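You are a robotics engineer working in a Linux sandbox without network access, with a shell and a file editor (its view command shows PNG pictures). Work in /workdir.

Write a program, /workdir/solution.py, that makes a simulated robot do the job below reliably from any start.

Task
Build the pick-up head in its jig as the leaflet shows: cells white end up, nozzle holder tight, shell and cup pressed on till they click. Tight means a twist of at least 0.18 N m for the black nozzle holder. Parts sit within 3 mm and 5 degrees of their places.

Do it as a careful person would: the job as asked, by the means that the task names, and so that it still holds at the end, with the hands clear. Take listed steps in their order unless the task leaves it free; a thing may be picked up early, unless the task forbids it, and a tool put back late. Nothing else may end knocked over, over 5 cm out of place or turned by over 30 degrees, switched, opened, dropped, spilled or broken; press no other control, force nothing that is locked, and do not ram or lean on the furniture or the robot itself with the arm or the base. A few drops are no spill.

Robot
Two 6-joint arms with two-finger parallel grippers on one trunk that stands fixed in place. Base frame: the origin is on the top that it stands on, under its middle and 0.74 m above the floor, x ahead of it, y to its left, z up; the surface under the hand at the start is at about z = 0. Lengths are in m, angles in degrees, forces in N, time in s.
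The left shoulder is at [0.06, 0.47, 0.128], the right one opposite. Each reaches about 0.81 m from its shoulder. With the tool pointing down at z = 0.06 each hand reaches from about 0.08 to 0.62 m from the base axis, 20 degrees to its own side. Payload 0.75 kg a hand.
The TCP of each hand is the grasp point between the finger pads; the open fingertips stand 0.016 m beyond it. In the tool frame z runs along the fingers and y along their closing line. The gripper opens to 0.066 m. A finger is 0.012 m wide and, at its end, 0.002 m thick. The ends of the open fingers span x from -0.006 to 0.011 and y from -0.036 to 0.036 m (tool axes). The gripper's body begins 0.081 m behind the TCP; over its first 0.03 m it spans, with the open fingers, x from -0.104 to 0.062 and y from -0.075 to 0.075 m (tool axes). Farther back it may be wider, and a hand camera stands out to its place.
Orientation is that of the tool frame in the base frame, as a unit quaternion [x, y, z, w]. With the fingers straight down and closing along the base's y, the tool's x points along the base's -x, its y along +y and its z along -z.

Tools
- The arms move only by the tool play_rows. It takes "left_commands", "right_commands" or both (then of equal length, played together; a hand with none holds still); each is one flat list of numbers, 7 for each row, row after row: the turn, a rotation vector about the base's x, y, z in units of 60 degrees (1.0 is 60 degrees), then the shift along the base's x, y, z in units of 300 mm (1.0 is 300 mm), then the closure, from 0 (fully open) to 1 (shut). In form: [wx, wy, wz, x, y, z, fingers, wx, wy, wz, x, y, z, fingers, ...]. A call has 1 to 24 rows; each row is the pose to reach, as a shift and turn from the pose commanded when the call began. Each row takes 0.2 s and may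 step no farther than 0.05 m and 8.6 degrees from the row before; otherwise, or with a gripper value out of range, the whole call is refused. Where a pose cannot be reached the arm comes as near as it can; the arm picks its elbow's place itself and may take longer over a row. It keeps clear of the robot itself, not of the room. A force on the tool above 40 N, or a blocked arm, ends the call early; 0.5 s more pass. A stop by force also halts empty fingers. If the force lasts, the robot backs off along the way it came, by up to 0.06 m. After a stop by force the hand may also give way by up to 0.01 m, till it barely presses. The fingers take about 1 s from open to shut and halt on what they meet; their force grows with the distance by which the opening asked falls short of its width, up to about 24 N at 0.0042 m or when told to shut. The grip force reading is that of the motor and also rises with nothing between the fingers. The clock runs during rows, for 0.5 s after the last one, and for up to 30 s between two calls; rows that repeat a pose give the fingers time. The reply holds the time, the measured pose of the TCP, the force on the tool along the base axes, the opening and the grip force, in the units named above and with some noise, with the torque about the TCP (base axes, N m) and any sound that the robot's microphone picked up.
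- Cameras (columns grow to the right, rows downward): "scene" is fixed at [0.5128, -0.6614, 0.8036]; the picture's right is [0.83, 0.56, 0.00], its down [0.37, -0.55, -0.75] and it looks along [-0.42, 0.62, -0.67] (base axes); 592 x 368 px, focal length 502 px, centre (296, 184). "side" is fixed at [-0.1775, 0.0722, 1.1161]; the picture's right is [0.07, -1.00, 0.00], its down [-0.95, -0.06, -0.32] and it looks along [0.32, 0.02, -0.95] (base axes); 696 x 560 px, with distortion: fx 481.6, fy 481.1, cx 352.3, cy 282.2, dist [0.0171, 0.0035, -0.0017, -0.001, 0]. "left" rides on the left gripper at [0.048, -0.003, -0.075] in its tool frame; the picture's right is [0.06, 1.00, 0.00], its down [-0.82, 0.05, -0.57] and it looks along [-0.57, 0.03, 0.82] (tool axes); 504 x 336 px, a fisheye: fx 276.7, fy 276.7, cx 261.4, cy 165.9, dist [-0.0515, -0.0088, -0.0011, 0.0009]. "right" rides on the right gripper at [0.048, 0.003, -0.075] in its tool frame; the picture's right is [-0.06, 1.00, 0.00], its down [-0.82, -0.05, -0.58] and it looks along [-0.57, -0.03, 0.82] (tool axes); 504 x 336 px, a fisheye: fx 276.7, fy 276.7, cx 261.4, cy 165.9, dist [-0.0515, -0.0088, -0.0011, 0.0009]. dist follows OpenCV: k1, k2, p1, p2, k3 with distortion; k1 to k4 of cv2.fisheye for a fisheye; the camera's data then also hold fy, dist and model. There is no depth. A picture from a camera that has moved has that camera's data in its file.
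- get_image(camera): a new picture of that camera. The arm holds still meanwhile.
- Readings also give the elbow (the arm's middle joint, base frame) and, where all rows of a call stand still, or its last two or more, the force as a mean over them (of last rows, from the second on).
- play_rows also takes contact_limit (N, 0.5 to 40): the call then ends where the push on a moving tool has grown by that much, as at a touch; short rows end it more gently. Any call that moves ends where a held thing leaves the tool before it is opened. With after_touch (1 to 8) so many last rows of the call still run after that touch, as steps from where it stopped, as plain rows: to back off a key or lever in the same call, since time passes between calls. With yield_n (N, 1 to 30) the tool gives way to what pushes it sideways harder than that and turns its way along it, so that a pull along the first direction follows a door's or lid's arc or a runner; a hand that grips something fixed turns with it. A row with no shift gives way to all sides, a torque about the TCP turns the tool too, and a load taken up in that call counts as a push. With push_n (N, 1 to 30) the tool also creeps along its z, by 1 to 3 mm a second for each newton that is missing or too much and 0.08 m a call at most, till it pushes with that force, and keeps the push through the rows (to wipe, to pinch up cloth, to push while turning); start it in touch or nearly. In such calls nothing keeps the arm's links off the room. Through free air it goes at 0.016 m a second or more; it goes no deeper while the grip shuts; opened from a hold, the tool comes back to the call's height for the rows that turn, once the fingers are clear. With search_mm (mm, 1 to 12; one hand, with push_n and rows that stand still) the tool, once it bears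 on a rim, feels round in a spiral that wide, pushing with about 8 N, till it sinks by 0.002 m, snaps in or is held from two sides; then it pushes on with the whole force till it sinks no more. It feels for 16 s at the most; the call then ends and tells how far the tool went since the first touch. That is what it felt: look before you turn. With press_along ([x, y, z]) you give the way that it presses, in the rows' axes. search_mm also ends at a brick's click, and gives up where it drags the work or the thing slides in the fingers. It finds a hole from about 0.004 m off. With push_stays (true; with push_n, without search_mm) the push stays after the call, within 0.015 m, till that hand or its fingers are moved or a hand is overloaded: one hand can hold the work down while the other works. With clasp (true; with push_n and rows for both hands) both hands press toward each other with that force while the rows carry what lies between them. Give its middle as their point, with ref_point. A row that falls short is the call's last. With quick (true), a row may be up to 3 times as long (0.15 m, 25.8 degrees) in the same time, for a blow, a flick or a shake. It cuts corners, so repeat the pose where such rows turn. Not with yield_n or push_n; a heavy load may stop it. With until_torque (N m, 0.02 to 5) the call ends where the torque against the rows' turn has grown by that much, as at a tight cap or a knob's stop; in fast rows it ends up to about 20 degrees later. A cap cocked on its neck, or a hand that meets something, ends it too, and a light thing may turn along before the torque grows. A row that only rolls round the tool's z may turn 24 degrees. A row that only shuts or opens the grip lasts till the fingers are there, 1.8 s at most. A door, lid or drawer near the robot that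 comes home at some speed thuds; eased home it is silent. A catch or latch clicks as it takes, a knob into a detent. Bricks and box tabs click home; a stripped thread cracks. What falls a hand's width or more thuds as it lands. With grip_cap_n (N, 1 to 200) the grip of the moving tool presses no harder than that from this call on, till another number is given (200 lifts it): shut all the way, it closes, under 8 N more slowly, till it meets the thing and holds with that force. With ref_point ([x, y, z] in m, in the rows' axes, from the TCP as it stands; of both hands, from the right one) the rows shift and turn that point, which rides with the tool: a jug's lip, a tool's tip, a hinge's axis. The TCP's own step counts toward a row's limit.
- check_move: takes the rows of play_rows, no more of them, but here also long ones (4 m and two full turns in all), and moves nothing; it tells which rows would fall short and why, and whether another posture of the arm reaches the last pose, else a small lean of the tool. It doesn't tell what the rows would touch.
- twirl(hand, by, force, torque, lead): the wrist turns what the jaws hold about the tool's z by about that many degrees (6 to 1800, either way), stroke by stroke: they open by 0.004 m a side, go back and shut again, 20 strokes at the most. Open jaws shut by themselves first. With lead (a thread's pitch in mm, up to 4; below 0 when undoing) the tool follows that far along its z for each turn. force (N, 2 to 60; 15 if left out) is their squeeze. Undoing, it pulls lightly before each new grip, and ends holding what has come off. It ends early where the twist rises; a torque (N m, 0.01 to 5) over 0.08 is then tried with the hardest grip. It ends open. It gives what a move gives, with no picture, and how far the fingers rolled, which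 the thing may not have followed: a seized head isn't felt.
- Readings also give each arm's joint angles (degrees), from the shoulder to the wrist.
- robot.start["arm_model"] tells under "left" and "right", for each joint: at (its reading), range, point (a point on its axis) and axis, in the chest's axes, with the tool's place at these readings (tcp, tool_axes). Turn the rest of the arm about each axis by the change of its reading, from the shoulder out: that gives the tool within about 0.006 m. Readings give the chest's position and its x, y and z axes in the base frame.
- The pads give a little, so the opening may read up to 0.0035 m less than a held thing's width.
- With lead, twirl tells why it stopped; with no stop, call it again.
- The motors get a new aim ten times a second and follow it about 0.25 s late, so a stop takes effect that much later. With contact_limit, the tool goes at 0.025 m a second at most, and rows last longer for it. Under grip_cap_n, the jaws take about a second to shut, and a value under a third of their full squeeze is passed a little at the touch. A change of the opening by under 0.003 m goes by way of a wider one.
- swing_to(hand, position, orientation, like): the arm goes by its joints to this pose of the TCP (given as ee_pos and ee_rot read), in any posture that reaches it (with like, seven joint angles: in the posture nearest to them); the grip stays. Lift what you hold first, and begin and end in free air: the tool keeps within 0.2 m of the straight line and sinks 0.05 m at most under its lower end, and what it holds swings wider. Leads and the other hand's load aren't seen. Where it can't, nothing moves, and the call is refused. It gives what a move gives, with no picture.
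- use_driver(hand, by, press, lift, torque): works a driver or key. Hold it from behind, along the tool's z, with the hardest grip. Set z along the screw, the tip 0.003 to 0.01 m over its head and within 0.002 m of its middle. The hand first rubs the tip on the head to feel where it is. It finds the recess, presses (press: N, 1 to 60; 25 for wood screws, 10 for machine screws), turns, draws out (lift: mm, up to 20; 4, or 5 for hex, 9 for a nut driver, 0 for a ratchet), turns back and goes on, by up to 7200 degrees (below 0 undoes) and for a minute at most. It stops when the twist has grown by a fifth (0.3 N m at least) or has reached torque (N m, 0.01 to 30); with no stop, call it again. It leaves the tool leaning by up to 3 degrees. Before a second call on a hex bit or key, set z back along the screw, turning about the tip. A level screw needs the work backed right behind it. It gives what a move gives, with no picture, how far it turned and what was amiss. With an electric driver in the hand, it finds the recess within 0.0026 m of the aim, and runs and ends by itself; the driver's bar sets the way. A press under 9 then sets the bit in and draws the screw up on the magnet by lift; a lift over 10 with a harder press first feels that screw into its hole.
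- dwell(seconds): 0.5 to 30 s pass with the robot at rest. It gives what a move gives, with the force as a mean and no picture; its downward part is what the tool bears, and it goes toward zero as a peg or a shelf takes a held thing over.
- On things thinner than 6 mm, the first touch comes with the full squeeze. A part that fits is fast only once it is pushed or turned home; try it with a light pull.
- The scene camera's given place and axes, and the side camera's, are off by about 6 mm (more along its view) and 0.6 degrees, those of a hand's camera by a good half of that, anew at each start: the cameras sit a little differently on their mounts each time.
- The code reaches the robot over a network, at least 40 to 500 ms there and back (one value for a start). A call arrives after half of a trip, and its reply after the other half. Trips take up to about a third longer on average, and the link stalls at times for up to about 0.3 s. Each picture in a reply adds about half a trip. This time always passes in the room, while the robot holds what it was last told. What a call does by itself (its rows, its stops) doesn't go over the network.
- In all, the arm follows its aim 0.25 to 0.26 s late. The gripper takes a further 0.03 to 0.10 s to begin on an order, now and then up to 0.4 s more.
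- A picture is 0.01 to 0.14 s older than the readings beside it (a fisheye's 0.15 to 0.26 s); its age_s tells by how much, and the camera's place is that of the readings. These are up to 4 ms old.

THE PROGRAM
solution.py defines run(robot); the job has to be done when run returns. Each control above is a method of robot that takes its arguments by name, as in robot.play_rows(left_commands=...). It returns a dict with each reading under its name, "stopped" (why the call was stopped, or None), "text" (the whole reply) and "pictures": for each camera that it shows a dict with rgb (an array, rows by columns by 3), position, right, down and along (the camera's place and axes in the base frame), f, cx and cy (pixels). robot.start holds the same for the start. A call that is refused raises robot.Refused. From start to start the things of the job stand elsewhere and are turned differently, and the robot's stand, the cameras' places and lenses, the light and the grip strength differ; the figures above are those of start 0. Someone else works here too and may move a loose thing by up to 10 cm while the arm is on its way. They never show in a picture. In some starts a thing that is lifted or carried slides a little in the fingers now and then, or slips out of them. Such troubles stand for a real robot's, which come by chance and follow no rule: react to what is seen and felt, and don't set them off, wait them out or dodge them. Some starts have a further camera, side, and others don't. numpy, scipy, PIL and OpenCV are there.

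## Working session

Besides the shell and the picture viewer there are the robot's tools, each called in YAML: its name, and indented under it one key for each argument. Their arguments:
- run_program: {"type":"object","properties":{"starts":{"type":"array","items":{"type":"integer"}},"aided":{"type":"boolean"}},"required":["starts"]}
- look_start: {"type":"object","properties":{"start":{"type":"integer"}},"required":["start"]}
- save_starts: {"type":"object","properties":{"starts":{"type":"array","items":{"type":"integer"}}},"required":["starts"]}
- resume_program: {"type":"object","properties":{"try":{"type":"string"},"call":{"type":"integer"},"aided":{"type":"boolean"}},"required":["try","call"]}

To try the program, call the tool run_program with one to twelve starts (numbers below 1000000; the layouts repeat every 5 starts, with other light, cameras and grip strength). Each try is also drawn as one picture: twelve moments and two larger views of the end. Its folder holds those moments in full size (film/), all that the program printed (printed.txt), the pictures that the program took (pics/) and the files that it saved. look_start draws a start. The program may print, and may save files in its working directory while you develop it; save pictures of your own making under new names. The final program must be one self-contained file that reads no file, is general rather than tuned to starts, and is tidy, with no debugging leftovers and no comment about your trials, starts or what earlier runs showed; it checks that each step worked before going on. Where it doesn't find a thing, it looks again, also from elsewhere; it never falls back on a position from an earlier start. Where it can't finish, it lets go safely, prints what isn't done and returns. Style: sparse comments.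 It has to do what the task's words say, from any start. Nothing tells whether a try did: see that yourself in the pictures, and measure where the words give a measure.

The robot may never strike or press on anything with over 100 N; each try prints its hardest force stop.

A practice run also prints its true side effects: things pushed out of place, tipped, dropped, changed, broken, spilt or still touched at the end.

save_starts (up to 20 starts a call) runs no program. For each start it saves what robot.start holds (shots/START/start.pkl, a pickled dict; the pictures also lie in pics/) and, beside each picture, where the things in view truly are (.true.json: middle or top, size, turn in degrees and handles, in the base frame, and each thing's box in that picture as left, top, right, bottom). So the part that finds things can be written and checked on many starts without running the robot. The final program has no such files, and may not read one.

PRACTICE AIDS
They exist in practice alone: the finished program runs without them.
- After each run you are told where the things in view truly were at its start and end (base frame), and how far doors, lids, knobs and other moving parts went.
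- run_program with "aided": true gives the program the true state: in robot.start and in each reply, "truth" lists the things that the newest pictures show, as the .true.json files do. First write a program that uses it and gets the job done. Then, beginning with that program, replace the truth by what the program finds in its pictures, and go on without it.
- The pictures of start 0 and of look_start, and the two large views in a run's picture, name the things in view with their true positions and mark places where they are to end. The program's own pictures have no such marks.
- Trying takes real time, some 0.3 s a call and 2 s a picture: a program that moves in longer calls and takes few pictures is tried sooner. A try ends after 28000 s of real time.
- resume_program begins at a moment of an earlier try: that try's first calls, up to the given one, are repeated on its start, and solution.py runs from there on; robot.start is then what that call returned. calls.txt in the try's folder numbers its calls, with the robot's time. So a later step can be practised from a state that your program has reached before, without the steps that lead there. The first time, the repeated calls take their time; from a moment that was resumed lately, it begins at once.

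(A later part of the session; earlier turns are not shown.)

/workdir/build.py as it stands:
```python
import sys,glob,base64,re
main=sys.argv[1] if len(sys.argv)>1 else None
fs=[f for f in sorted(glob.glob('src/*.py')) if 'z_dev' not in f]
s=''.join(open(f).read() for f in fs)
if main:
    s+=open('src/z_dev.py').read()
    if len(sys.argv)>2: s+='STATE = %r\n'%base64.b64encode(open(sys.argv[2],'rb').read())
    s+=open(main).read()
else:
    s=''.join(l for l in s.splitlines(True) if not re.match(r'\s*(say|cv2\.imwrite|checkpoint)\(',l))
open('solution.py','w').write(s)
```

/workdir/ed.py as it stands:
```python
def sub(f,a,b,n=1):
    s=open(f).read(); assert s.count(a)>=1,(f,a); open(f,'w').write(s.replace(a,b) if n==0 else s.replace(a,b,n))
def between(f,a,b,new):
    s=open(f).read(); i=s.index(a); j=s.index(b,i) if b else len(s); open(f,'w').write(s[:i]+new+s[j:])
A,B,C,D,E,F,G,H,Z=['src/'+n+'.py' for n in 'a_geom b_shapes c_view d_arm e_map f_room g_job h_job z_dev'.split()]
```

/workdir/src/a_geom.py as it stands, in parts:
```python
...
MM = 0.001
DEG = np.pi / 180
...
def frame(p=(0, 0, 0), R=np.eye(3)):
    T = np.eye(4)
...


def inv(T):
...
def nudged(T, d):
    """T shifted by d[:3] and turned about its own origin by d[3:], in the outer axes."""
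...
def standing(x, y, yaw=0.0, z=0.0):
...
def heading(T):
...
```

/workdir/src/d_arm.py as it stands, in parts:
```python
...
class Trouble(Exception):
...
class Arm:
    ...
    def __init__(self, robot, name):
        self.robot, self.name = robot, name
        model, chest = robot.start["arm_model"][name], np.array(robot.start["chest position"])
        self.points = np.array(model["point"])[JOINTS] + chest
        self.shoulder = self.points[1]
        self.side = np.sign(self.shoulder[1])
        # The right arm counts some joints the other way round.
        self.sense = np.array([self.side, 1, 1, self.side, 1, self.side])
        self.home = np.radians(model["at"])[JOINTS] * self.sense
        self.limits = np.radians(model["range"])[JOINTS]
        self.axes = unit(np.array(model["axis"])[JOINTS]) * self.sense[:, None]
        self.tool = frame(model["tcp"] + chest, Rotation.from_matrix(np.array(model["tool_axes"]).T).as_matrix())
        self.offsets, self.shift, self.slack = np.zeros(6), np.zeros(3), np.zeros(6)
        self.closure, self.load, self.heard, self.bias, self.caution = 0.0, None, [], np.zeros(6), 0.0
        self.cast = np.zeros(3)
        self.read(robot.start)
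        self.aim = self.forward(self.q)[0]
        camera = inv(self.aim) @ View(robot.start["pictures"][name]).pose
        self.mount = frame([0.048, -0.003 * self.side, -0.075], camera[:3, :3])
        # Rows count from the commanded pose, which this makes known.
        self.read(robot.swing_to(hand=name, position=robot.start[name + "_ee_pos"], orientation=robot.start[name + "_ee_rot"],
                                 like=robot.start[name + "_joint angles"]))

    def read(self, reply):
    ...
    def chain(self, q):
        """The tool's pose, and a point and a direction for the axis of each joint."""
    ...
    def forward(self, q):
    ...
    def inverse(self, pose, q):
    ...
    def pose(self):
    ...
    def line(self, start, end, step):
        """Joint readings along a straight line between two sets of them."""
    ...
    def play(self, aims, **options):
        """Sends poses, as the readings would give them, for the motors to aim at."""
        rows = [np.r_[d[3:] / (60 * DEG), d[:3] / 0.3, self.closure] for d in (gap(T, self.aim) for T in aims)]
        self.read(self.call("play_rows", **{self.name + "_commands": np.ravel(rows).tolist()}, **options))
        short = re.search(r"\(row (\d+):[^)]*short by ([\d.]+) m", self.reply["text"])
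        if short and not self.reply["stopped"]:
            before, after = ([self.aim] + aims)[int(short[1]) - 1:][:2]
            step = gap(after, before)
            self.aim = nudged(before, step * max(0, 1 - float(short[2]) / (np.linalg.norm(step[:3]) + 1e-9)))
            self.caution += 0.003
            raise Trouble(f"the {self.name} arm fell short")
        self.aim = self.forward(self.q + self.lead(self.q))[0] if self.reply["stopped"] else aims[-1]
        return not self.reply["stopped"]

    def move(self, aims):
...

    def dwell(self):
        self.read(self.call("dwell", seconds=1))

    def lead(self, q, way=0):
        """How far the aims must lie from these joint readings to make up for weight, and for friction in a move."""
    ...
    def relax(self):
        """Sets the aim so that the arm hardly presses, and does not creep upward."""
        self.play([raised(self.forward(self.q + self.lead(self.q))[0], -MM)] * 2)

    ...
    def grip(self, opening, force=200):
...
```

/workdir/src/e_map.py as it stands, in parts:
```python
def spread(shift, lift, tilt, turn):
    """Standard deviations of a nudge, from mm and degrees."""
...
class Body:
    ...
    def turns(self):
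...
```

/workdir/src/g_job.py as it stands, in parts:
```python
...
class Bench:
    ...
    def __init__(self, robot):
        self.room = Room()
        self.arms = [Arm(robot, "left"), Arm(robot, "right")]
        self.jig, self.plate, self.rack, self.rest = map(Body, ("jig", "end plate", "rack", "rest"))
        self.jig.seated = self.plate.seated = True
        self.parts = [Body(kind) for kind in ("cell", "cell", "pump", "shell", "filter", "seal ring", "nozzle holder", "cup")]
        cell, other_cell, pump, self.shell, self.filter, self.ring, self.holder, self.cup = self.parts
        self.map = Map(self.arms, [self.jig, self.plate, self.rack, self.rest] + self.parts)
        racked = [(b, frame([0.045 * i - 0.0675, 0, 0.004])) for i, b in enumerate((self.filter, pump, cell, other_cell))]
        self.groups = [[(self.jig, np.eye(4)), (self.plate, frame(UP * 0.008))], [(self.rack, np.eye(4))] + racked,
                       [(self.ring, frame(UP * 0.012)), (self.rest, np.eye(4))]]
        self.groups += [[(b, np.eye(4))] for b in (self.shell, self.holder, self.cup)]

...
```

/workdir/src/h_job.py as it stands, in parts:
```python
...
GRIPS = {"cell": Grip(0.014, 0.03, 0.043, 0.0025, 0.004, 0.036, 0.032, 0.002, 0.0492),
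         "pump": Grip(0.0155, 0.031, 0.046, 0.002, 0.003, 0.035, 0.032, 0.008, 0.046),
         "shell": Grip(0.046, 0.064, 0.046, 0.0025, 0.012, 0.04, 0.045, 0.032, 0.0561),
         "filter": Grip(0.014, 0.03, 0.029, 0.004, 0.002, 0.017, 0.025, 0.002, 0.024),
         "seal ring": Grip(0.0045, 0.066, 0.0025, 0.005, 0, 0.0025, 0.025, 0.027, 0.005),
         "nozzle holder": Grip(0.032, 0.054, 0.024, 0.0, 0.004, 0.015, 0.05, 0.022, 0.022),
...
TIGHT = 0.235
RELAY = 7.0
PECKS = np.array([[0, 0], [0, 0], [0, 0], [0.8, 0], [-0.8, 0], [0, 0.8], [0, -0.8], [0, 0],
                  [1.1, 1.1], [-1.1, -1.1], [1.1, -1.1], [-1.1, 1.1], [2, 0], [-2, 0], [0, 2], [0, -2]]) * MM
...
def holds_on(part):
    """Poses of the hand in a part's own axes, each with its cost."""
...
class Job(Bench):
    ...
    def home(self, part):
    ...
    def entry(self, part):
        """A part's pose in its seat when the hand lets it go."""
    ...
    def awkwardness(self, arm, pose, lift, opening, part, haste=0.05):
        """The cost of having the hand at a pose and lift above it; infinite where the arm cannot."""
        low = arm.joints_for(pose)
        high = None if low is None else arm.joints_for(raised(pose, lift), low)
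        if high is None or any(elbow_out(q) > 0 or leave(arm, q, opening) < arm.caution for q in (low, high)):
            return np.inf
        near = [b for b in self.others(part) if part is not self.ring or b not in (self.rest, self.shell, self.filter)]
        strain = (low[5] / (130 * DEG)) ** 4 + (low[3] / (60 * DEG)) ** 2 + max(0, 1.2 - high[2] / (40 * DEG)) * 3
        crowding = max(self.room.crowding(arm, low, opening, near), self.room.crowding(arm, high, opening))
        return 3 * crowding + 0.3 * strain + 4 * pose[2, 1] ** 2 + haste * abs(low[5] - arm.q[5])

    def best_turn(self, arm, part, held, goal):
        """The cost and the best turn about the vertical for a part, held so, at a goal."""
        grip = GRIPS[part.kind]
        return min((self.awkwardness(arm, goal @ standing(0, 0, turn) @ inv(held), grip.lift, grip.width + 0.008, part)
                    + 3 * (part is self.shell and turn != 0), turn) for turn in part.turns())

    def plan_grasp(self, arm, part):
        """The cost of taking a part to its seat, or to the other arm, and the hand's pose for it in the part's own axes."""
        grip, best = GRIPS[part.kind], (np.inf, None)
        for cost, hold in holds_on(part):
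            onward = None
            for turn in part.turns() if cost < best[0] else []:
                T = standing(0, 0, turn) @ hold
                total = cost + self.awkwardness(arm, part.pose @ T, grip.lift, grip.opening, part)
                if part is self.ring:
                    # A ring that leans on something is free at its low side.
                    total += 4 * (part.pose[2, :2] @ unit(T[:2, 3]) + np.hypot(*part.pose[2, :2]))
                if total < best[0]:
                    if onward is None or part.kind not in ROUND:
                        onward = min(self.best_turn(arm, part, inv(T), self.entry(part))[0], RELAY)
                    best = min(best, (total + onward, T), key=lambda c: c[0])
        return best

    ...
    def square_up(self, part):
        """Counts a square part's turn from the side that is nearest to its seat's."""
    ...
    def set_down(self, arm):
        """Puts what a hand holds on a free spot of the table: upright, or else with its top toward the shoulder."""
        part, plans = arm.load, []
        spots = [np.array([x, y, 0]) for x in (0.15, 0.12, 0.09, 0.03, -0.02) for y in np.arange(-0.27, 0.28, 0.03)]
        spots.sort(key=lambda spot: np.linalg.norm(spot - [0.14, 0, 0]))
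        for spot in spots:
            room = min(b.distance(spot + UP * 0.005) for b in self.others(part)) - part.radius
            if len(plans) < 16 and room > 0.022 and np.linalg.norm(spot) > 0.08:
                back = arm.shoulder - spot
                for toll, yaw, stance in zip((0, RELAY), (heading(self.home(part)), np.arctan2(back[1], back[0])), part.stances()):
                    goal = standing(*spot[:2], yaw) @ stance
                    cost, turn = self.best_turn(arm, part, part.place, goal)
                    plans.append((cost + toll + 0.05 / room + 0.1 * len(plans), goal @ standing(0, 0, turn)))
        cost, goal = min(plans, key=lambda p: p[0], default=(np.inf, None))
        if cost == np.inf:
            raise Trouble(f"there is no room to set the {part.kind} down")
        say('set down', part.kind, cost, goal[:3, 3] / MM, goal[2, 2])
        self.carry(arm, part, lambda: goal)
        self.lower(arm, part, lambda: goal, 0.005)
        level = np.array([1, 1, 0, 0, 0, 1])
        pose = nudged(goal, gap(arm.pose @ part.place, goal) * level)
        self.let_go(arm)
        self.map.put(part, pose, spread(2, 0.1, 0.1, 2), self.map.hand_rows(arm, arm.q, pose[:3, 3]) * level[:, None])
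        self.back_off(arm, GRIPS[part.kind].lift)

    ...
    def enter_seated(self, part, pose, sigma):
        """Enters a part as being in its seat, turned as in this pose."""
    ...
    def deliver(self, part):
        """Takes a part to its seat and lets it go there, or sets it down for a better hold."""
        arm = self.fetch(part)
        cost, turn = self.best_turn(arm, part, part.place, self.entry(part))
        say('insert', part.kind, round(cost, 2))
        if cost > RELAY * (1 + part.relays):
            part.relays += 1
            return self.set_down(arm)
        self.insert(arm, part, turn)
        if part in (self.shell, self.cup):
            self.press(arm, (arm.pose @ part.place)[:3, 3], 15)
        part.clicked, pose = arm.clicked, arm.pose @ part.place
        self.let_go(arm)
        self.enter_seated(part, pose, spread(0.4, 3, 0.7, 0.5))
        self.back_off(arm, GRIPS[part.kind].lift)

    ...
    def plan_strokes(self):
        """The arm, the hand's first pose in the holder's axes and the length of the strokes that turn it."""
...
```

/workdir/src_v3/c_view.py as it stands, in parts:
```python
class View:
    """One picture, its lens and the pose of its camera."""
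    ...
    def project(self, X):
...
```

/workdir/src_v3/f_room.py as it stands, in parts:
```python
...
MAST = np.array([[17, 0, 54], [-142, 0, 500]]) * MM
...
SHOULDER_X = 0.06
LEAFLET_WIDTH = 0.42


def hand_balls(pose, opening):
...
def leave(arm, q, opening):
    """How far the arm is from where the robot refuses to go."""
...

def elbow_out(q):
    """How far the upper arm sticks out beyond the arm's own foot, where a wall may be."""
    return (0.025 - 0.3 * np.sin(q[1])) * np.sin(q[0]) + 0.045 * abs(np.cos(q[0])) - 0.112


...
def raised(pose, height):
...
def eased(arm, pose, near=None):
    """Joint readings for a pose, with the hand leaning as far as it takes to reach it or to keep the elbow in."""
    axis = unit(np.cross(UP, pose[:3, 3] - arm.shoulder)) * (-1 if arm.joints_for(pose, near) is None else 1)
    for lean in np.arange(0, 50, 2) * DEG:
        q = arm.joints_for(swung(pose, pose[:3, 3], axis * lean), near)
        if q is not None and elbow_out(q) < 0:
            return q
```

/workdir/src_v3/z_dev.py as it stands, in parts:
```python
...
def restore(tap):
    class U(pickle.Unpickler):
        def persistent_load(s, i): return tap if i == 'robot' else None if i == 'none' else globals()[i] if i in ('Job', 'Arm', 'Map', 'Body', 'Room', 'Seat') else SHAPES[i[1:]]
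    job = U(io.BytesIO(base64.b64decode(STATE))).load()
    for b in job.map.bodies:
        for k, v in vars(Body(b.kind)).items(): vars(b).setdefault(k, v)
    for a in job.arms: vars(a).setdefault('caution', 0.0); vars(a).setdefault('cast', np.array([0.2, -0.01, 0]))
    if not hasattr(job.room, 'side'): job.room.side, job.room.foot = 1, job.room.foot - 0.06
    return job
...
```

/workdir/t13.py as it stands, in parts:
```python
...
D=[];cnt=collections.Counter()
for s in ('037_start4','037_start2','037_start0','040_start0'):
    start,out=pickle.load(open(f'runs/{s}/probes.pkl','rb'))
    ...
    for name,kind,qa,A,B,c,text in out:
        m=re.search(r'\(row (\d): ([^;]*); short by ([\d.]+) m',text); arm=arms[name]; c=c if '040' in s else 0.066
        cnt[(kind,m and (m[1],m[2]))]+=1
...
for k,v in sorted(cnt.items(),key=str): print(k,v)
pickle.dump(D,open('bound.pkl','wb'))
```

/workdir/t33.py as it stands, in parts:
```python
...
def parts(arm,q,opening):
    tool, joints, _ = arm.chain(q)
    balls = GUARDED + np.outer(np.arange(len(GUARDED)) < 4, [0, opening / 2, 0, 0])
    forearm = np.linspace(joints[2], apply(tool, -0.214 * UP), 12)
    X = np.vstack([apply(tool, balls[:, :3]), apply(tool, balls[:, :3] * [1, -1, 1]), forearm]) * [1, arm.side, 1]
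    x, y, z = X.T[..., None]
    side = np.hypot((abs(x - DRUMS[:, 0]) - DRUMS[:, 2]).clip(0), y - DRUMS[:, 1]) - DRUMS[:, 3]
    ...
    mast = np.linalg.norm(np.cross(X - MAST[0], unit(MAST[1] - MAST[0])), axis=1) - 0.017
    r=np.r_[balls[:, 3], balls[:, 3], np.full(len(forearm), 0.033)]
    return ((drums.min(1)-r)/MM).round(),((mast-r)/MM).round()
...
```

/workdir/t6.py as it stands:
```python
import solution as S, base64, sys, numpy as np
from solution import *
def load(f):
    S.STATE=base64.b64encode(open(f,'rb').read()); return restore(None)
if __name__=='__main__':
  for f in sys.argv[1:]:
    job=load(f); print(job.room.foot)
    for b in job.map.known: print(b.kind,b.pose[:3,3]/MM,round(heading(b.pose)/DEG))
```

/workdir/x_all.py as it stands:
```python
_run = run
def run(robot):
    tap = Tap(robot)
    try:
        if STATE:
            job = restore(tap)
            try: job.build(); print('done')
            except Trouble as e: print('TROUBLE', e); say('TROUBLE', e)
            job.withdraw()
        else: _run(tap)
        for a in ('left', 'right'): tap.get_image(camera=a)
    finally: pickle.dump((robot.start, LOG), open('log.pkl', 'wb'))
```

run_program:
  starts: [0]
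  aided: true

```text
start 0: the program ran to its end; ended at 146 s after 706 calls; force stops 0; side effects: none; picture: runs/045_start0/film.png
truly, at the start (base frame, m): purple cell middle [0.015, 0.256, 0.029], turned 103.0 degrees; purple cell middle [0.026, 0.212, 0.029], turned 103.0 degrees; small air pump middle [0.036, 0.168, 0.03], turned 103.0 degrees; yellow filter middle [0.046, 0.124, 0.016], turned 103.0 degrees; green seal ring middle [0.171, -0.023, 0.015], turned 82.0 degrees; white shell middle [0.164, 0.212, 0.035], turned -95.0 degrees; black nozzle holder middle [0.117, -0.131, 0.026], turned 128.0 degrees; red suction cup middle [0.211, -0.146, 0.009], turned 115.0 degrees; leaflet middle [0.439, -0.53, 0.133], turned -90.0 degrees; white sample box right lid wing middle [0.201, -0.499, 0.002], turned to 0.0 degrees (shut 90.0, open 0.0); white sample box right back ear middle [0.212, -0.6, 0.002], turned to 0.0 degrees (shut 90.0, open 0.0); white sample box right side middle [0.212, -0.702, 0.002], turned to -0.0 degrees (shut 90.0, open 0.0); white sample box lid middle [0.1, -0.502, 0.002], turned to -0.0 degrees (shut 90.0, open 0.0); white sample box lid flap middle [0.1, -0.41, 0.002], turned to 0.0 degrees (shut 90.0, open 0.0); white sample box back wall middle [0.1, -0.599, 0.002], turned to -0.0 degrees (shut 90.0, open 0.0); grey end plate middle [0.14, 0.09, 0.018], turned -90.0 degrees
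truly, at the end (base frame, m): purple cell middle [0.015, 0.256, 0.029], turned 103.0 degrees; purple cell middle [0.026, 0.212, 0.029], turned 103.0 degrees; small air pump middle [0.036, 0.168, 0.03], turned 103.0 degrees; yellow filter middle [0.046, 0.124, 0.016], turned 103.0 degrees; green seal ring middle [0.171, -0.023, 0.015], turned 82.0 degrees; white shell middle [0.164, 0.212, 0.035], turned -95.0 degrees; black nozzle holder middle [0.117, -0.131, 0.026], turned 128.0 degrees; red suction cup middle [0.211, -0.146, 0.009], turned 115.0 degrees; leaflet middle [0.439, -0.53, 0.133], turned -90.0 degrees; white sample box right lid wing middle [0.201, -0.499, 0.002], turned to 0.0 degrees (shut 90.0, open 0.0); white sample box lid flap middle [0.1, -0.41, 0.002], turned to 0.0 degrees (shut 90.0, open 0.0); white sample box lid middle [0.1, -0.502, 0.002], turned to -0.0 degrees (shut 90.0, open 0.0); white sample box right back ear middle [0.212, -0.6, 0.002], turned to 0.0 degrees (shut 90.0, open 0.0); white sample box back wall middle [0.1, -0.599, 0.002], turned to -0.0 degrees (shut 90.0, open 0.0); parts block middle [0.031, 0.19, 0.007], turned -77.0 degrees; leaflet middle [0.425, -0.046, 0.133], turned -83.0 degrees
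truly, parts that move: white sample box right lid wing turns from 90 (shut) to 0 (open) degrees: 0 at the start, 0 to 0 on the way, 0 at the end; white sample box right back ear turns from 90 (shut) to 0 (open) degrees: 0 at the start, 0 to 0 on the way, 0 at the end; white sample box right side turns from 90 (shut) to 0 (open) degrees: -0 at the start, -0 to -0 on the way, -0 at the end; white sample box lid turns from 90 (shut) to 0 (open) degrees: -0 at the start, -0 to -0 on the way, -0 at the end; white sample box lid flap turns from 90 (shut) to 0 (open) degrees: 0 at the start, 0 to 0 on the way, 0 at the end; white sample box back wall turns from 90 (shut) to 0 (open) degrees: -0 at the start, -0 to -0 on the way, -0 at the end
```

```bash
cd /workdir && sed -i "s/'040_start0'):/'040_start0','045_start0'):/; s/c=c if '040' in s else 0.066/c=c if s>'040' else 0.066/" t13.py && python3 t13.py | tail -12 && cat > t34.py <<'E'
from t6 import *
import pickle
import matplotlib
E
cat > t34.py <<'E'
from t6 import *
import pickle
job=load('runs/044_start2/state_1.pkl')
D=[d for d in pickle.load(open('bound.pkl','rb'))]
im=np.full((700,1400,3),255,np.uint8); rows=[]
for d in D:
    arm=job.arms[d[0]=='right']; q=np.array(d[3]); tool,joints,axes=arm.chain(q)
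    m=[1,arm.side,1]
    # mast in the forearm's frame
    e=joints[2]; w=joints[4]; ax=axes[3]*np.sign(axes[3]@(w-e)); side=axes[2]; up=np.cross(ax,side)
    ts=np.linspace(0,1,200); M=MAST[0]+(MAST[1]-MAST[0])*ts[:,None]
    L=(M-w)@np.array([ax,side,up]).T
    k=np.hypot(L[:,1],L[:,2]).argmin()
    rows.append((d[1],d[5],leave(arm,q,d[2]),L[k,0],np.hypot(L[k,1],L[k,2]),np.sign(L[k,1])*arm.side,np.degrees(np.arctan2(L[k,2],abs(L[k,1])))))
R=np.array(rows); print(np.linalg.norm(w-e), np.linalg.norm(w-tool[:3,3]))
b=R[(R[:,1]==1)&(R[:,0]==2)]; print(len(b),np.percentile(b[:,2],[0,5,25,50,75,95,100])/MM)
for r in R:
    if r[4]<0.14 and -0.35<r[3]<0.3:
        p=(int(800+r[3]*2200),int(350-r[5]*r[4]*2400))
        cv2.circle(im,p,3,(0,160,0) if not r[1] else (0,0,255) if r[2]>0.006 else (255,150,0),-1)
for y in np.arange(-0.14,0.141,0.02): cv2.line(im,(0,int(350-y*2400)),(1400,int(350-y*2400)),(200,200,200)); cv2.putText(im,'%d'%round(y*1000),(0,int(350-y*2400)),0,.4,(0,0,0))
for x in np.arange(-0.35,0.3,0.05): cv2.line(im,(int(800+x*2200),0),(int(800+x*2200),700),(200,200,200)); cv2.putText(im,'%d'%round(x*1000),(int(800+x*2200),690),0,.4,(0,0,0))
cv2.imwrite('v/m.png',im)
E
python3 t34.py
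```

```text
(np.int64(0), ('3', 'joint 6 at its end (1 is at the shoulder)')) 204
(np.int64(0), ('4', "the arm would meet the robot's body")) 1625
(np.int64(0), None) 201
(np.int64(1), ('3', "the arm would meet the robot's body")) 33
(np.int64(1), ('3', 'joint 6 at its end (1 is at the shoulder)')) 114
(np.int64(1), ('4', "the arm can't take that pose from this posture")) 1
(np.int64(1), ('4', "the arm would meet the robot's body")) 1164
(np.int64(1), ('4', 'joint 2 at its end (1 is at the shoulder)')) 2
(np.int64(1), ('4', 'joint 5 at its end (1 is at the shoulder)')) 2
(np.int64(1), ('4', 'joint 6 at its end (1 is at the shoulder)')) 4
(np.int64(1), ('4', 'the arm is stretched')) 20
(np.int64(1), None) 29
0.299957163640242 0.19972445590247317
495 [-9.9  -4.84 -1.93  0.35  3.44 18.28 24.32]
```

View /workdir/v/m.png

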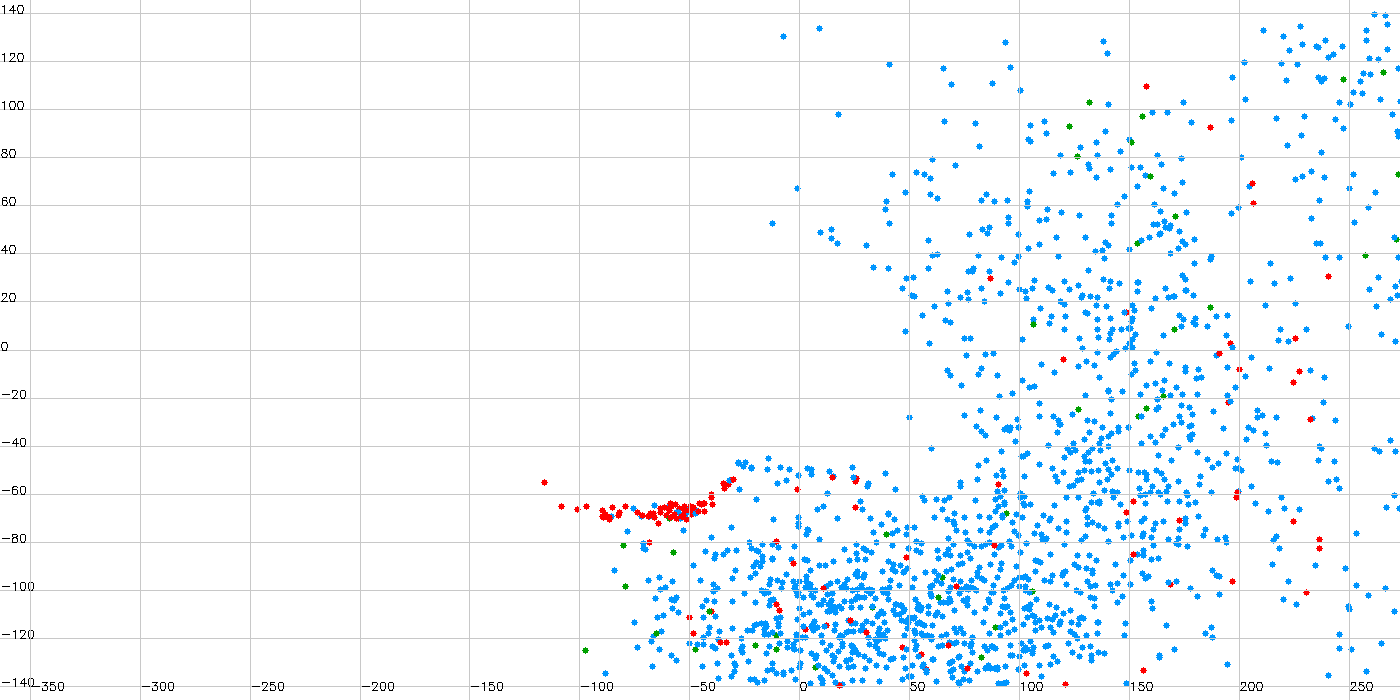

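```bash
cd /workdir && cat > t35.py <<'E'
from t6 import *
import pickle,glob
for run in sorted(glob.glob('runs/044*')):
  st,log=pickle.load(open(f'{run}/log.pkl','rb'))
  job=load(f'{run}/state_0.pkl')
  for arm in job.arms:
    h=arm.name; out=[]
    for i,(n,k,o) in enumerate(log):
        if n=='swing_to' and k['hand']==h: aim=frame(k['position'],Rotation.from_quat(k['orientation']).as_matrix())
        if n=='play_rows' and h+'_commands' in k:
            r=np.array(k[h+'_commands']).reshape(-1,7)[-1]
            aim=nudged(aim,np.r_[r[3:6]*.3,r[:3]*60*DEG]); arm.read(o)
            if 'short' in o['text']: break
            if o['stopped'] or 'push_n' in k: aim=arm.forward(arm.q+arm.lead(arm.q))[0]
            qa=arm.inverse(aim,arm.q)[0]; out.append(np.r_[i,(qa-arm.q)/DEG])
    out=np.array(out); k=abs(out[:,4:]).max(1).argmax()
    print(run[5:],h,len(out),'max',abs(out[:,1:]).max(0),'p95',np.percentile(abs(out[:,4:]),95,axis=0),'at',out[k,0])
E
python3 t35.py
```

```text
044_start12 left 231 max [0.4  2.15 1.91 0.46 0.84 0.6 ] p95 [0.28 0.56 0.33] at 296.0
044_start12 right 49 max [1.04 1.87 1.54 4.19 0.75 4.76] p95 [3.72 0.51 4.47] at 671.0
044_start15 left 582 max [0.81 2.53 2.86 0.59 1.09 2.59] p95 [0.29 0.48 1.5 ] at 613.0
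044_start15 right 10 max [0.49 0.82 1.95 0.11 0.83 0.49] p95 [0.1  0.64 0.48] at 29.0
044_start16 left 661 max [0.55 2.63 1.57 0.66 0.83 2.77] p95 [0.43 0.53 1.48] at 708.0
044_start16 right 47 max [0.62 1.73 1.33 0.83 0.67 0.96] p95 [0.64 0.45 0.67] at 739.0
044_start17 left 198 max [0.46 2.02 2.27 0.39 0.87 0.83] p95 [0.3  0.52 0.4 ] at 268.0
044_start17 right 10 max [0.47 0.96 1.   0.28 0.38 0.49] p95 [0.26 0.34 0.37] at 25.0
044_start18 left 632 max [0.61 3.03 4.47 0.58 2.68 2.56] p95 [0.27 0.56 1.98] at 299.0
044_start18 right 88 max [1.05 2.45 1.51 0.97 0.82 1.94] p95 [0.52 0.61 1.43] at 727.0
044_start19 left 364 max [0.45 2.19 1.43 0.47 1.06 0.66] p95 [0.31 0.67 0.39] at 908.0
044_start19 right 442 max [0.97 1.6  1.91 0.79 1.26 1.13] p95 [0.46 0.67 0.71] at 29.0
044_start2 left 215 max [0.5  4.51 9.53 0.56 9.46 1.04] p95 [0.34 6.14 0.82] at 286.0
044_start2 right 59 max [1.03 2.04 1.46 3.5  0.91 4.41] p95 [2.59 0.73 3.53] at 826.0
044_start3 left 827 max [0.87 2.86 3.29 0.83 1.39 2.2 ] p95 [0.4  0.49 1.22] at 896.0
044_start3 right 79 max [0.43 2.01 1.37 0.66 0.88 1.04] p95 [0.48 0.58 0.78] at 501.0
044_start4 left 348 max [0.41 2.06 1.37 0.44 0.81 0.6 ] p95 [0.28 0.6  0.38] at 563.0
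044_start4 right 233 max [0.64 1.47 1.3  0.51 0.69 1.13] p95 [0.3  0.5  0.57] at 225.0
044_start7 left 212 max [0.39 2.19 2.36 0.38 0.83 0.66] p95 [0.28 0.58 0.44] at 268.0
044_start7 right 10 max [0.33 0.89 1.1  0.19 0.38 0.39] p95 [0.16 0.34 0.35] at 23.0
```

```bash
cd /workdir && python3 - <<'E'
from ed import *
sub(F,'''def elbow_out(q):
    """How far the upper arm sticks out beyond the arm's own foot, where a wall may be."""
    return (0.025 - 0.3 * np.sin(q[1])) * np.sin(q[0]) + 0.045''','''def elbow_out(arm, q):
    """How far the upper arm sticks out beyond the arm's own foot, where a wall may be."""
    return (0.025 - 0.3 * np.sin(q[1])) * np.sin(q[0]) * arm.side + 0.045''')
sub(F,'elbow_out(q) < 0','elbow_out(arm, q) < 0')
sub(H,'elbow_out(q) > 0','elbow_out(arm, q) > 0')
sub(F,"np.full(len(forearm), 0.033)]","np.full(9, 0.053), 0.045, 0.033, 0.033]")
sub(H,'''strain = (low[5] / (130 * DEG)) ** 4 + (low[3] / (60 * DEG)) ** 2 + max(0, 1.2 - high[2] / (40 * DEG)) * 3''',
'''strain = (low[5] / (130 * DEG)) ** 4 + (low[3] / (60 * DEG)) ** 2 + max(0, (52 * DEG - high[2]) / (9 * DEG)) ** 2''')
between(D,'''        short = re.search(r"\\(row''','''    def dwell(''','''        self.aim = aims[-1]
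        if self.reply["stopped"]:
            self.aim = self.resting_aim()
        elif "short by" in self.reply["text"]:
            self.fall_short()
        return not self.reply["stopped"]

    def resting_aim(self):
        return self.forward(self.q + self.lead(self.q))[0]

    def fall_short(self):
        self.aim, self.caution = self.resting_aim(), self.caution + 0.003
        raise Trouble(f"the {self.name} arm fell short")

    def move(self, aims):
        if not self.play(aims + aims[-1:]):
            raise Trouble(f"the {self.name} arm was stopped ({self.reply['stopped']})")
        # Small shortfalls are not reported, but they add up and show in the wrist.
        if abs(self.inverse(self.aim, self.q)[0] - self.q)[4] > 3 * DEG:
            self.fall_short()

''')
sub(D,'''        self.aim = self.forward(self.q + self.lead(self.q))[0]

    def relax''','''        self.aim = self.resting_aim()

    def relax''')
sub(D,"raised(self.forward(self.q + self.lead(self.q))[0], -MM)","raised(self.resting_aim(), -MM)")
sub(H,'''RELAY = 7.0
''','''RELAY = dict.fromkeys(GRIPS, 7.0) | {"seal ring": 2.5}
''')
sub(H,"self.entry(part))[0], RELAY)","self.entry(part))[0], RELAY[part.kind])")
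sub(H,"zip((0, RELAY),","zip((0, 7),")
sub(H,"cost > RELAY * (1","cost > RELAY[part.kind] * (1")
E
python3 build.py x_all.py; cat > t36.py <<'E'
from t6 import *
S.say=lambda *a:None
for f in sys.argv[1:]:
  job=load(f); print(f)
  for part in job.parts:
    if part is job.shell: job.square_up(part)
    for arm in job.arms:
        c,h=job.plan_grasp(arm,part)
        if h is not None: print('  ',part.kind,arm.name,'%.2f'%c,'lean %.0f'%(np.arccos(-h[2,2])/DEG),'seat %.2f'%job.best_turn(arm,part,inv(h),job.entry(part))[0],end=';')
    print()
    job.enter_seated(part,job.home(part),spread(.1,.1,.1,.1)); part.taken=True
  a,h,s=job.plan_strokes(); print('strokes',a.name,s/DEG)
E
time python3 t36.py runs/044_start{15,16,17,18,19}/state_0.pkl
```

```text
runs/044_start15/state_0.pkl
   cell left 0.01 lean 0 seat 0.00;   cell right 3.13 lean 36 seat 0.01;
   cell left 0.38 lean 6 seat 0.01;   cell right 7.31 lean 44 seat 0.14;
   pump left 1.10 lean 0 seat 1.10;   pump right 3.86 lean 28 seat 1.44;
   shell left 0.01 lean 0 seat 0.00;   shell right 3.55 lean 36 seat 0.02;
   filter left 0.83 lean 0 seat 0.25;   filter right 2.07 lean 12 seat 0.52;
   seal ring left 0.01 lean 0 seat 0.00;   seal ring right 0.58 lean 0 seat 0.57;
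   nozzle holder left 0.95 lean 12 seat 0.00;   nozzle holder right 0.61 lean 12 seat 0.01;
   cup left 1.77 lean 20 seat 0.26;   cup right 0.91 lean 12 seat 0.31;
strokes left 180.0
runs/044_start16/state_0.pkl
   cell left 0.38 lean 6 seat 0.00;   cell right 6.26 lean 44 seat 0.17;
   cell left 1.24 lean 20 seat 0.11;
   pump left 1.12 lean 0 seat 1.11;   pump right 6.70 lean 36 seat 3.52;
   shell left 0.03 lean 0 seat 0.00;   shell right 34.95 lean 44 seat 3.44;
   filter left 0.81 lean 0 seat 0.25;   filter right 3.17 lean 20 seat 0.59;
   seal ring left 0.00 lean 0 seat 0.00;   seal ring right 0.01 lean 0 seat 0.00;
   nozzle holder left 1.03 lean 6 seat 0.00;   nozzle holder right 1.22 lean 12 seat 0.09;
   cup left 1.39 lean 20 seat 0.26;   cup right 0.12 lean 0 seat 0.12;
strokes left 119.99999999999999
runs/044_start17/state_0.pkl
   cell left 0.62 lean 12 seat 0.01;
   cell left 7.76 lean 28 seat 0.01;
   pump left 1.44 lean 6 seat 0.85;   pump right 11.60 lean 44 seat 5.30;
   shell left 2.45 lean 28 seat 0.01;
   filter left 0.82 lean 0 seat 0.25;   filter right 4.20 lean 36 seat 0.38;
   seal ring left 2.58 lean 0 seat 0.00;   seal ring right 0.53 lean 0 seat 0.52;
   nozzle holder left 0.01 lean 0 seat 0.00;   nozzle holder right 0.61 lean 12 seat 0.00;
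   cup left 4.86 lean 44 seat 0.02;   cup right 0.89 lean 12 seat 0.28;
strokes left 180.0
runs/044_start18/state_0.pkl
   cell left 0.38 lean 6 seat 0.00;   cell right 8.66 lean 44 seat 0.22;
   cell left 2.09 lean 20 seat 0.15;
   pump left 1.12 lean 0 seat 1.11;   pump right 7.31 lean 36 seat 2.85;
   shell left 0.65 lean 6 seat 0.15;   shell right 6.49 lean 28 seat 3.29;
   filter left 0.82 lean 0 seat 0.25;   filter right 3.43 lean 28 seat 0.53;
   seal ring left 3.23 lean 6 seat 0.02;   seal ring right 0.02 lean 0 seat 0.00;
   nozzle holder left 1.94 lean 28 seat 0.00;   nozzle holder right 0.00 lean 0 seat 0.00;
   cup right 0.13 lean 0 seat 0.12;
strokes left 119.99999999999999
runs/044_start19/state_0.pkl
   cell left 7.67 lean 44 seat 0.27;   cell right 0.39 lean 6 seat 0.02;
   cell right 2.08 lean 20 seat 0.18;
   pump left 8.71 lean 36 seat 4.41;   pump right 1.09 lean 0 seat 1.09;
   shell right 4.23 lean 20 seat 3.09;
   filter left 3.64 lean 28 seat 0.53;   filter right 0.85 lean 0 seat 0.27;
   seal ring left 2.58 lean 0 seat inf;   seal ring right 0.08 lean 0 seat 0.01;
   nozzle holder left 1.79 lean 20 seat 0.47;   nozzle holder right 0.13 lean 0 seat 0.02;
   cup left 2.12 lean 28 seat 0.20;   cup right 2.54 lean 28 seat 0.29;
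strokes right 59.99999999999999
real	3m15.824s
user	3m15.536s
sys	0m0.049s
```

```bash
cd /workdir && cat > t37.py <<'E'
from t6 import *
S.say=lambda *a:None
for f in sys.argv[1:]:
  job=load(f); part=job.shell; job.square_up(part); grip=GRIPS['shell']; print(f,part.pose[:3,3],heading(part.pose)/DEG,heading(job.home(part))/DEG)
  arm=job.arms[1]
  for cost,hold in holds_on(part):
    print('%.2f'%cost,'lean %.0f'%(np.arctan2(hold[0,2],-hold[2,2])/DEG),end=' | ')
    for turn in part.turns():
        T=standing(0,0,turn)@hold
        c=job.awkwardness(arm,part.pose@T,grip.lift,grip.opening,part)
        s=job.awkwardness(arm,job.entry(part)@T,grip.lift,grip.width+.008,part)
        print('%.2f+%.2f'%(c,s),end='  ')
    print()
E
python3 t37.py runs/044_start19/state_3.pkl; grep -h "^pick shell\|insert shell" runs/044_start{4,19}/say.txt
```

```text
runs/044_start19/state_3.pkl [ 0.01 -0.31 -0.  ] -173.96694541887453 179.07567299002568
0.00 lean 0 | inf+0.05  inf+0.91  inf+0.28  inf+4.23  
0.37 lean -6 | inf+0.05  inf+0.88  inf+0.25  inf+inf  
0.37 lean 6 | inf+0.06  inf+0.93  inf+0.32  inf+0.09  
0.60 lean -12 | inf+0.05  inf+0.83  inf+0.23  inf+inf  
0.60 lean 12 | inf+0.10  inf+0.95  inf+0.37  inf+0.09  
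1.13 lean -20 | inf+0.07  inf+0.75  inf+0.23  0.09+inf  
1.13 lean 20 | inf+0.18  inf+0.97  inf+0.45  inf+0.10  
1.92 lean -28 | inf+0.09  inf+0.61  inf+0.25  0.09+inf  
1.92 lean 28 | inf+0.27  inf+1.01  inf+0.53  inf+0.12  
2.98 lean -36 | 5.78+0.12  inf+inf  inf+0.28  3.66+inf  
2.98 lean 36 | inf+0.38  inf+7.25  7.36+0.61  inf+inf  
2.42 lean -28 | 2.70+0.09  inf+inf  inf+0.25  0.53+inf  
2.42 lean 28 | inf+0.28  inf+5.16  inf+0.54  inf+inf  
3.48 lean -36 | 1.61+0.12  inf+inf  inf+0.28  9.98+inf  
3.48 lean 36 | inf+0.39  inf+14.87  2.89+0.61  inf+inf  
4.80 lean -44 | 0.80+0.15  inf+inf  inf+0.31  25.38+inf  
4.80 lean 44 | inf+0.50  inf+inf  1.96+0.69  inf+inf  
pick shell right 0.4 lean 6.000000000000026 yaw 96.13463560652639
insert shell 0.0
pick shell right 0.55 lean 6.000000000000026 yaw 96.03177198456265
insert shell 0.0
```

```bash
cd /workdir && cat > t38.py <<'E'
from t6 import *
import pickle
ims=[]
for s in (1,2,3,4,0):
    st=pickle.load(open(f'shots/{s}/start.pkl','rb'))
    v=View(st['pictures']['scene']); im=cv2.resize(v.rgb[:,:,::-1],None,fx=1.2,fy=1.2)
    sg=-1 if s==4 else 1
    for y,c in ((0.6,(0,0,255)),(0.65,(0,255,255)),(0.7,(255,0,0)),(0.75,(255,0,255)),(0.8,(255,255,255))):
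        X=np.c_[np.linspace(-1.5,1.5,80),np.full(80,y*sg),np.full(80,-0.74)]
        for p in v.project(X): cv2.circle(im,tuple((p*1.2).astype(int)),1,c,-1)
        X[:,2]=0
        for p in v.project(X): cv2.circle(im,tuple((p*1.2).astype(int)),1,c,-1)
    ims.append(im)
ims.append(ims[0]*0)
cv2.imwrite('v/m.png',np.vstack([np.hstack(ims[i:i+2]) for i in (0,2,4)]))
E
python3 t38.py
```

```text
(no output)
```

View /workdir/v/m.png

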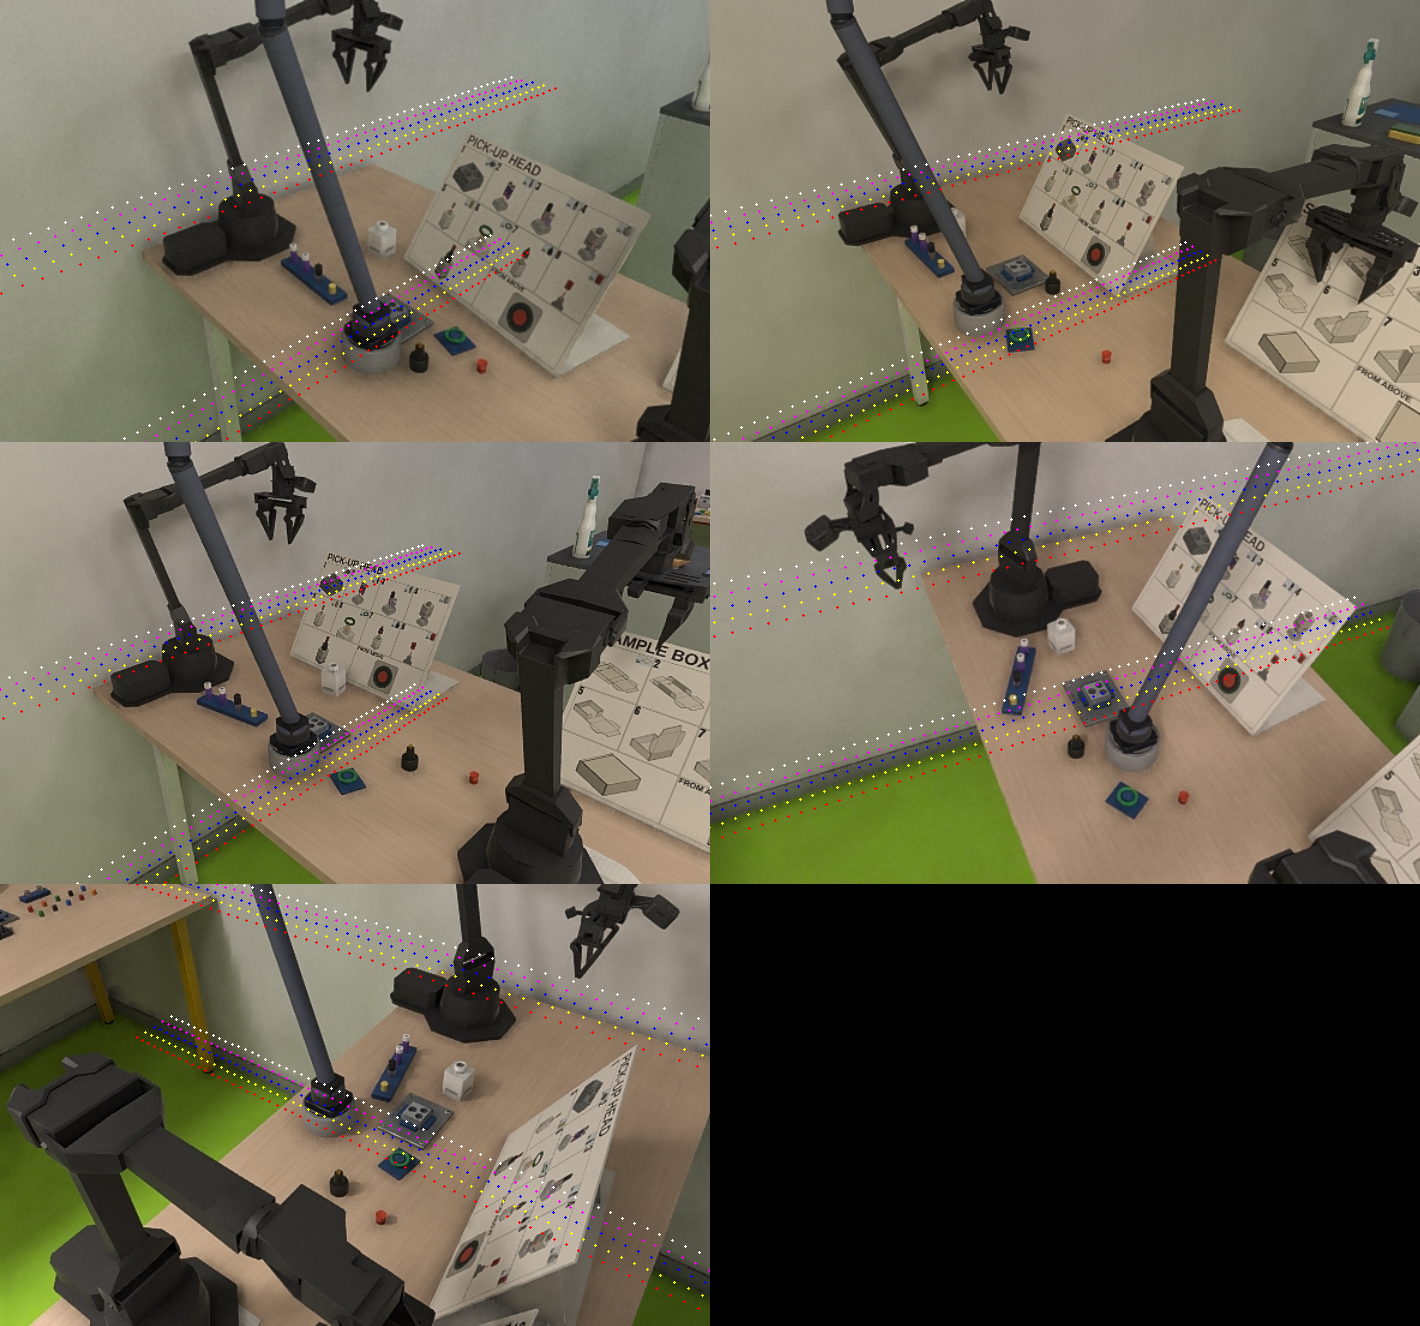

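```bash
cd /workdir && python3 - <<'E'
from ed import *
sub(F,'''    """How far the upper arm sticks out beyond the arm's own foot, where a wall may be."""''','''    """How far the upper arm sticks out sideways beyond the room that it has."""''')
sub(F,"abs(np.cos(q[0])) - 0.112","abs(np.cos(q[0])) - arm.elbow_room")
sub(F,"LEAFLET_WIDTH = 0.42\n","LEAFLET_WIDTH = 0.42\nJIG_TO_WALL = 0.575\n")
sub(D,"        self.cast = np.zeros(3)\n","        self.cast, self.elbow_room = np.zeros(3), 0.112\n")
sub(H,'''        self.plate.seated = True
        covers''','''        self.plate.seated = True
        for arm in self.arms:
            # The bench ends at a wall to the left of the leaflet.
            if arm.side == self.room.side:
                arm.elbow_room = JIG_TO_WALL - abs(arm.shoulder[1] - self.jig.pose[1, 3]) - 0.035
        covers''')
sub(H,"+ 3 * (part is self.shell and turn != 0)","+ 5 * (part is self.shell and turn != 0)")
sub(Z,"vars(a).setdefault('caution', 0.0);","vars(a).setdefault('caution', 0.0); vars(a).setdefault('elbow_room', 0.112);")
E
python3 build.py x_all.py
```

```text
(no output)
```

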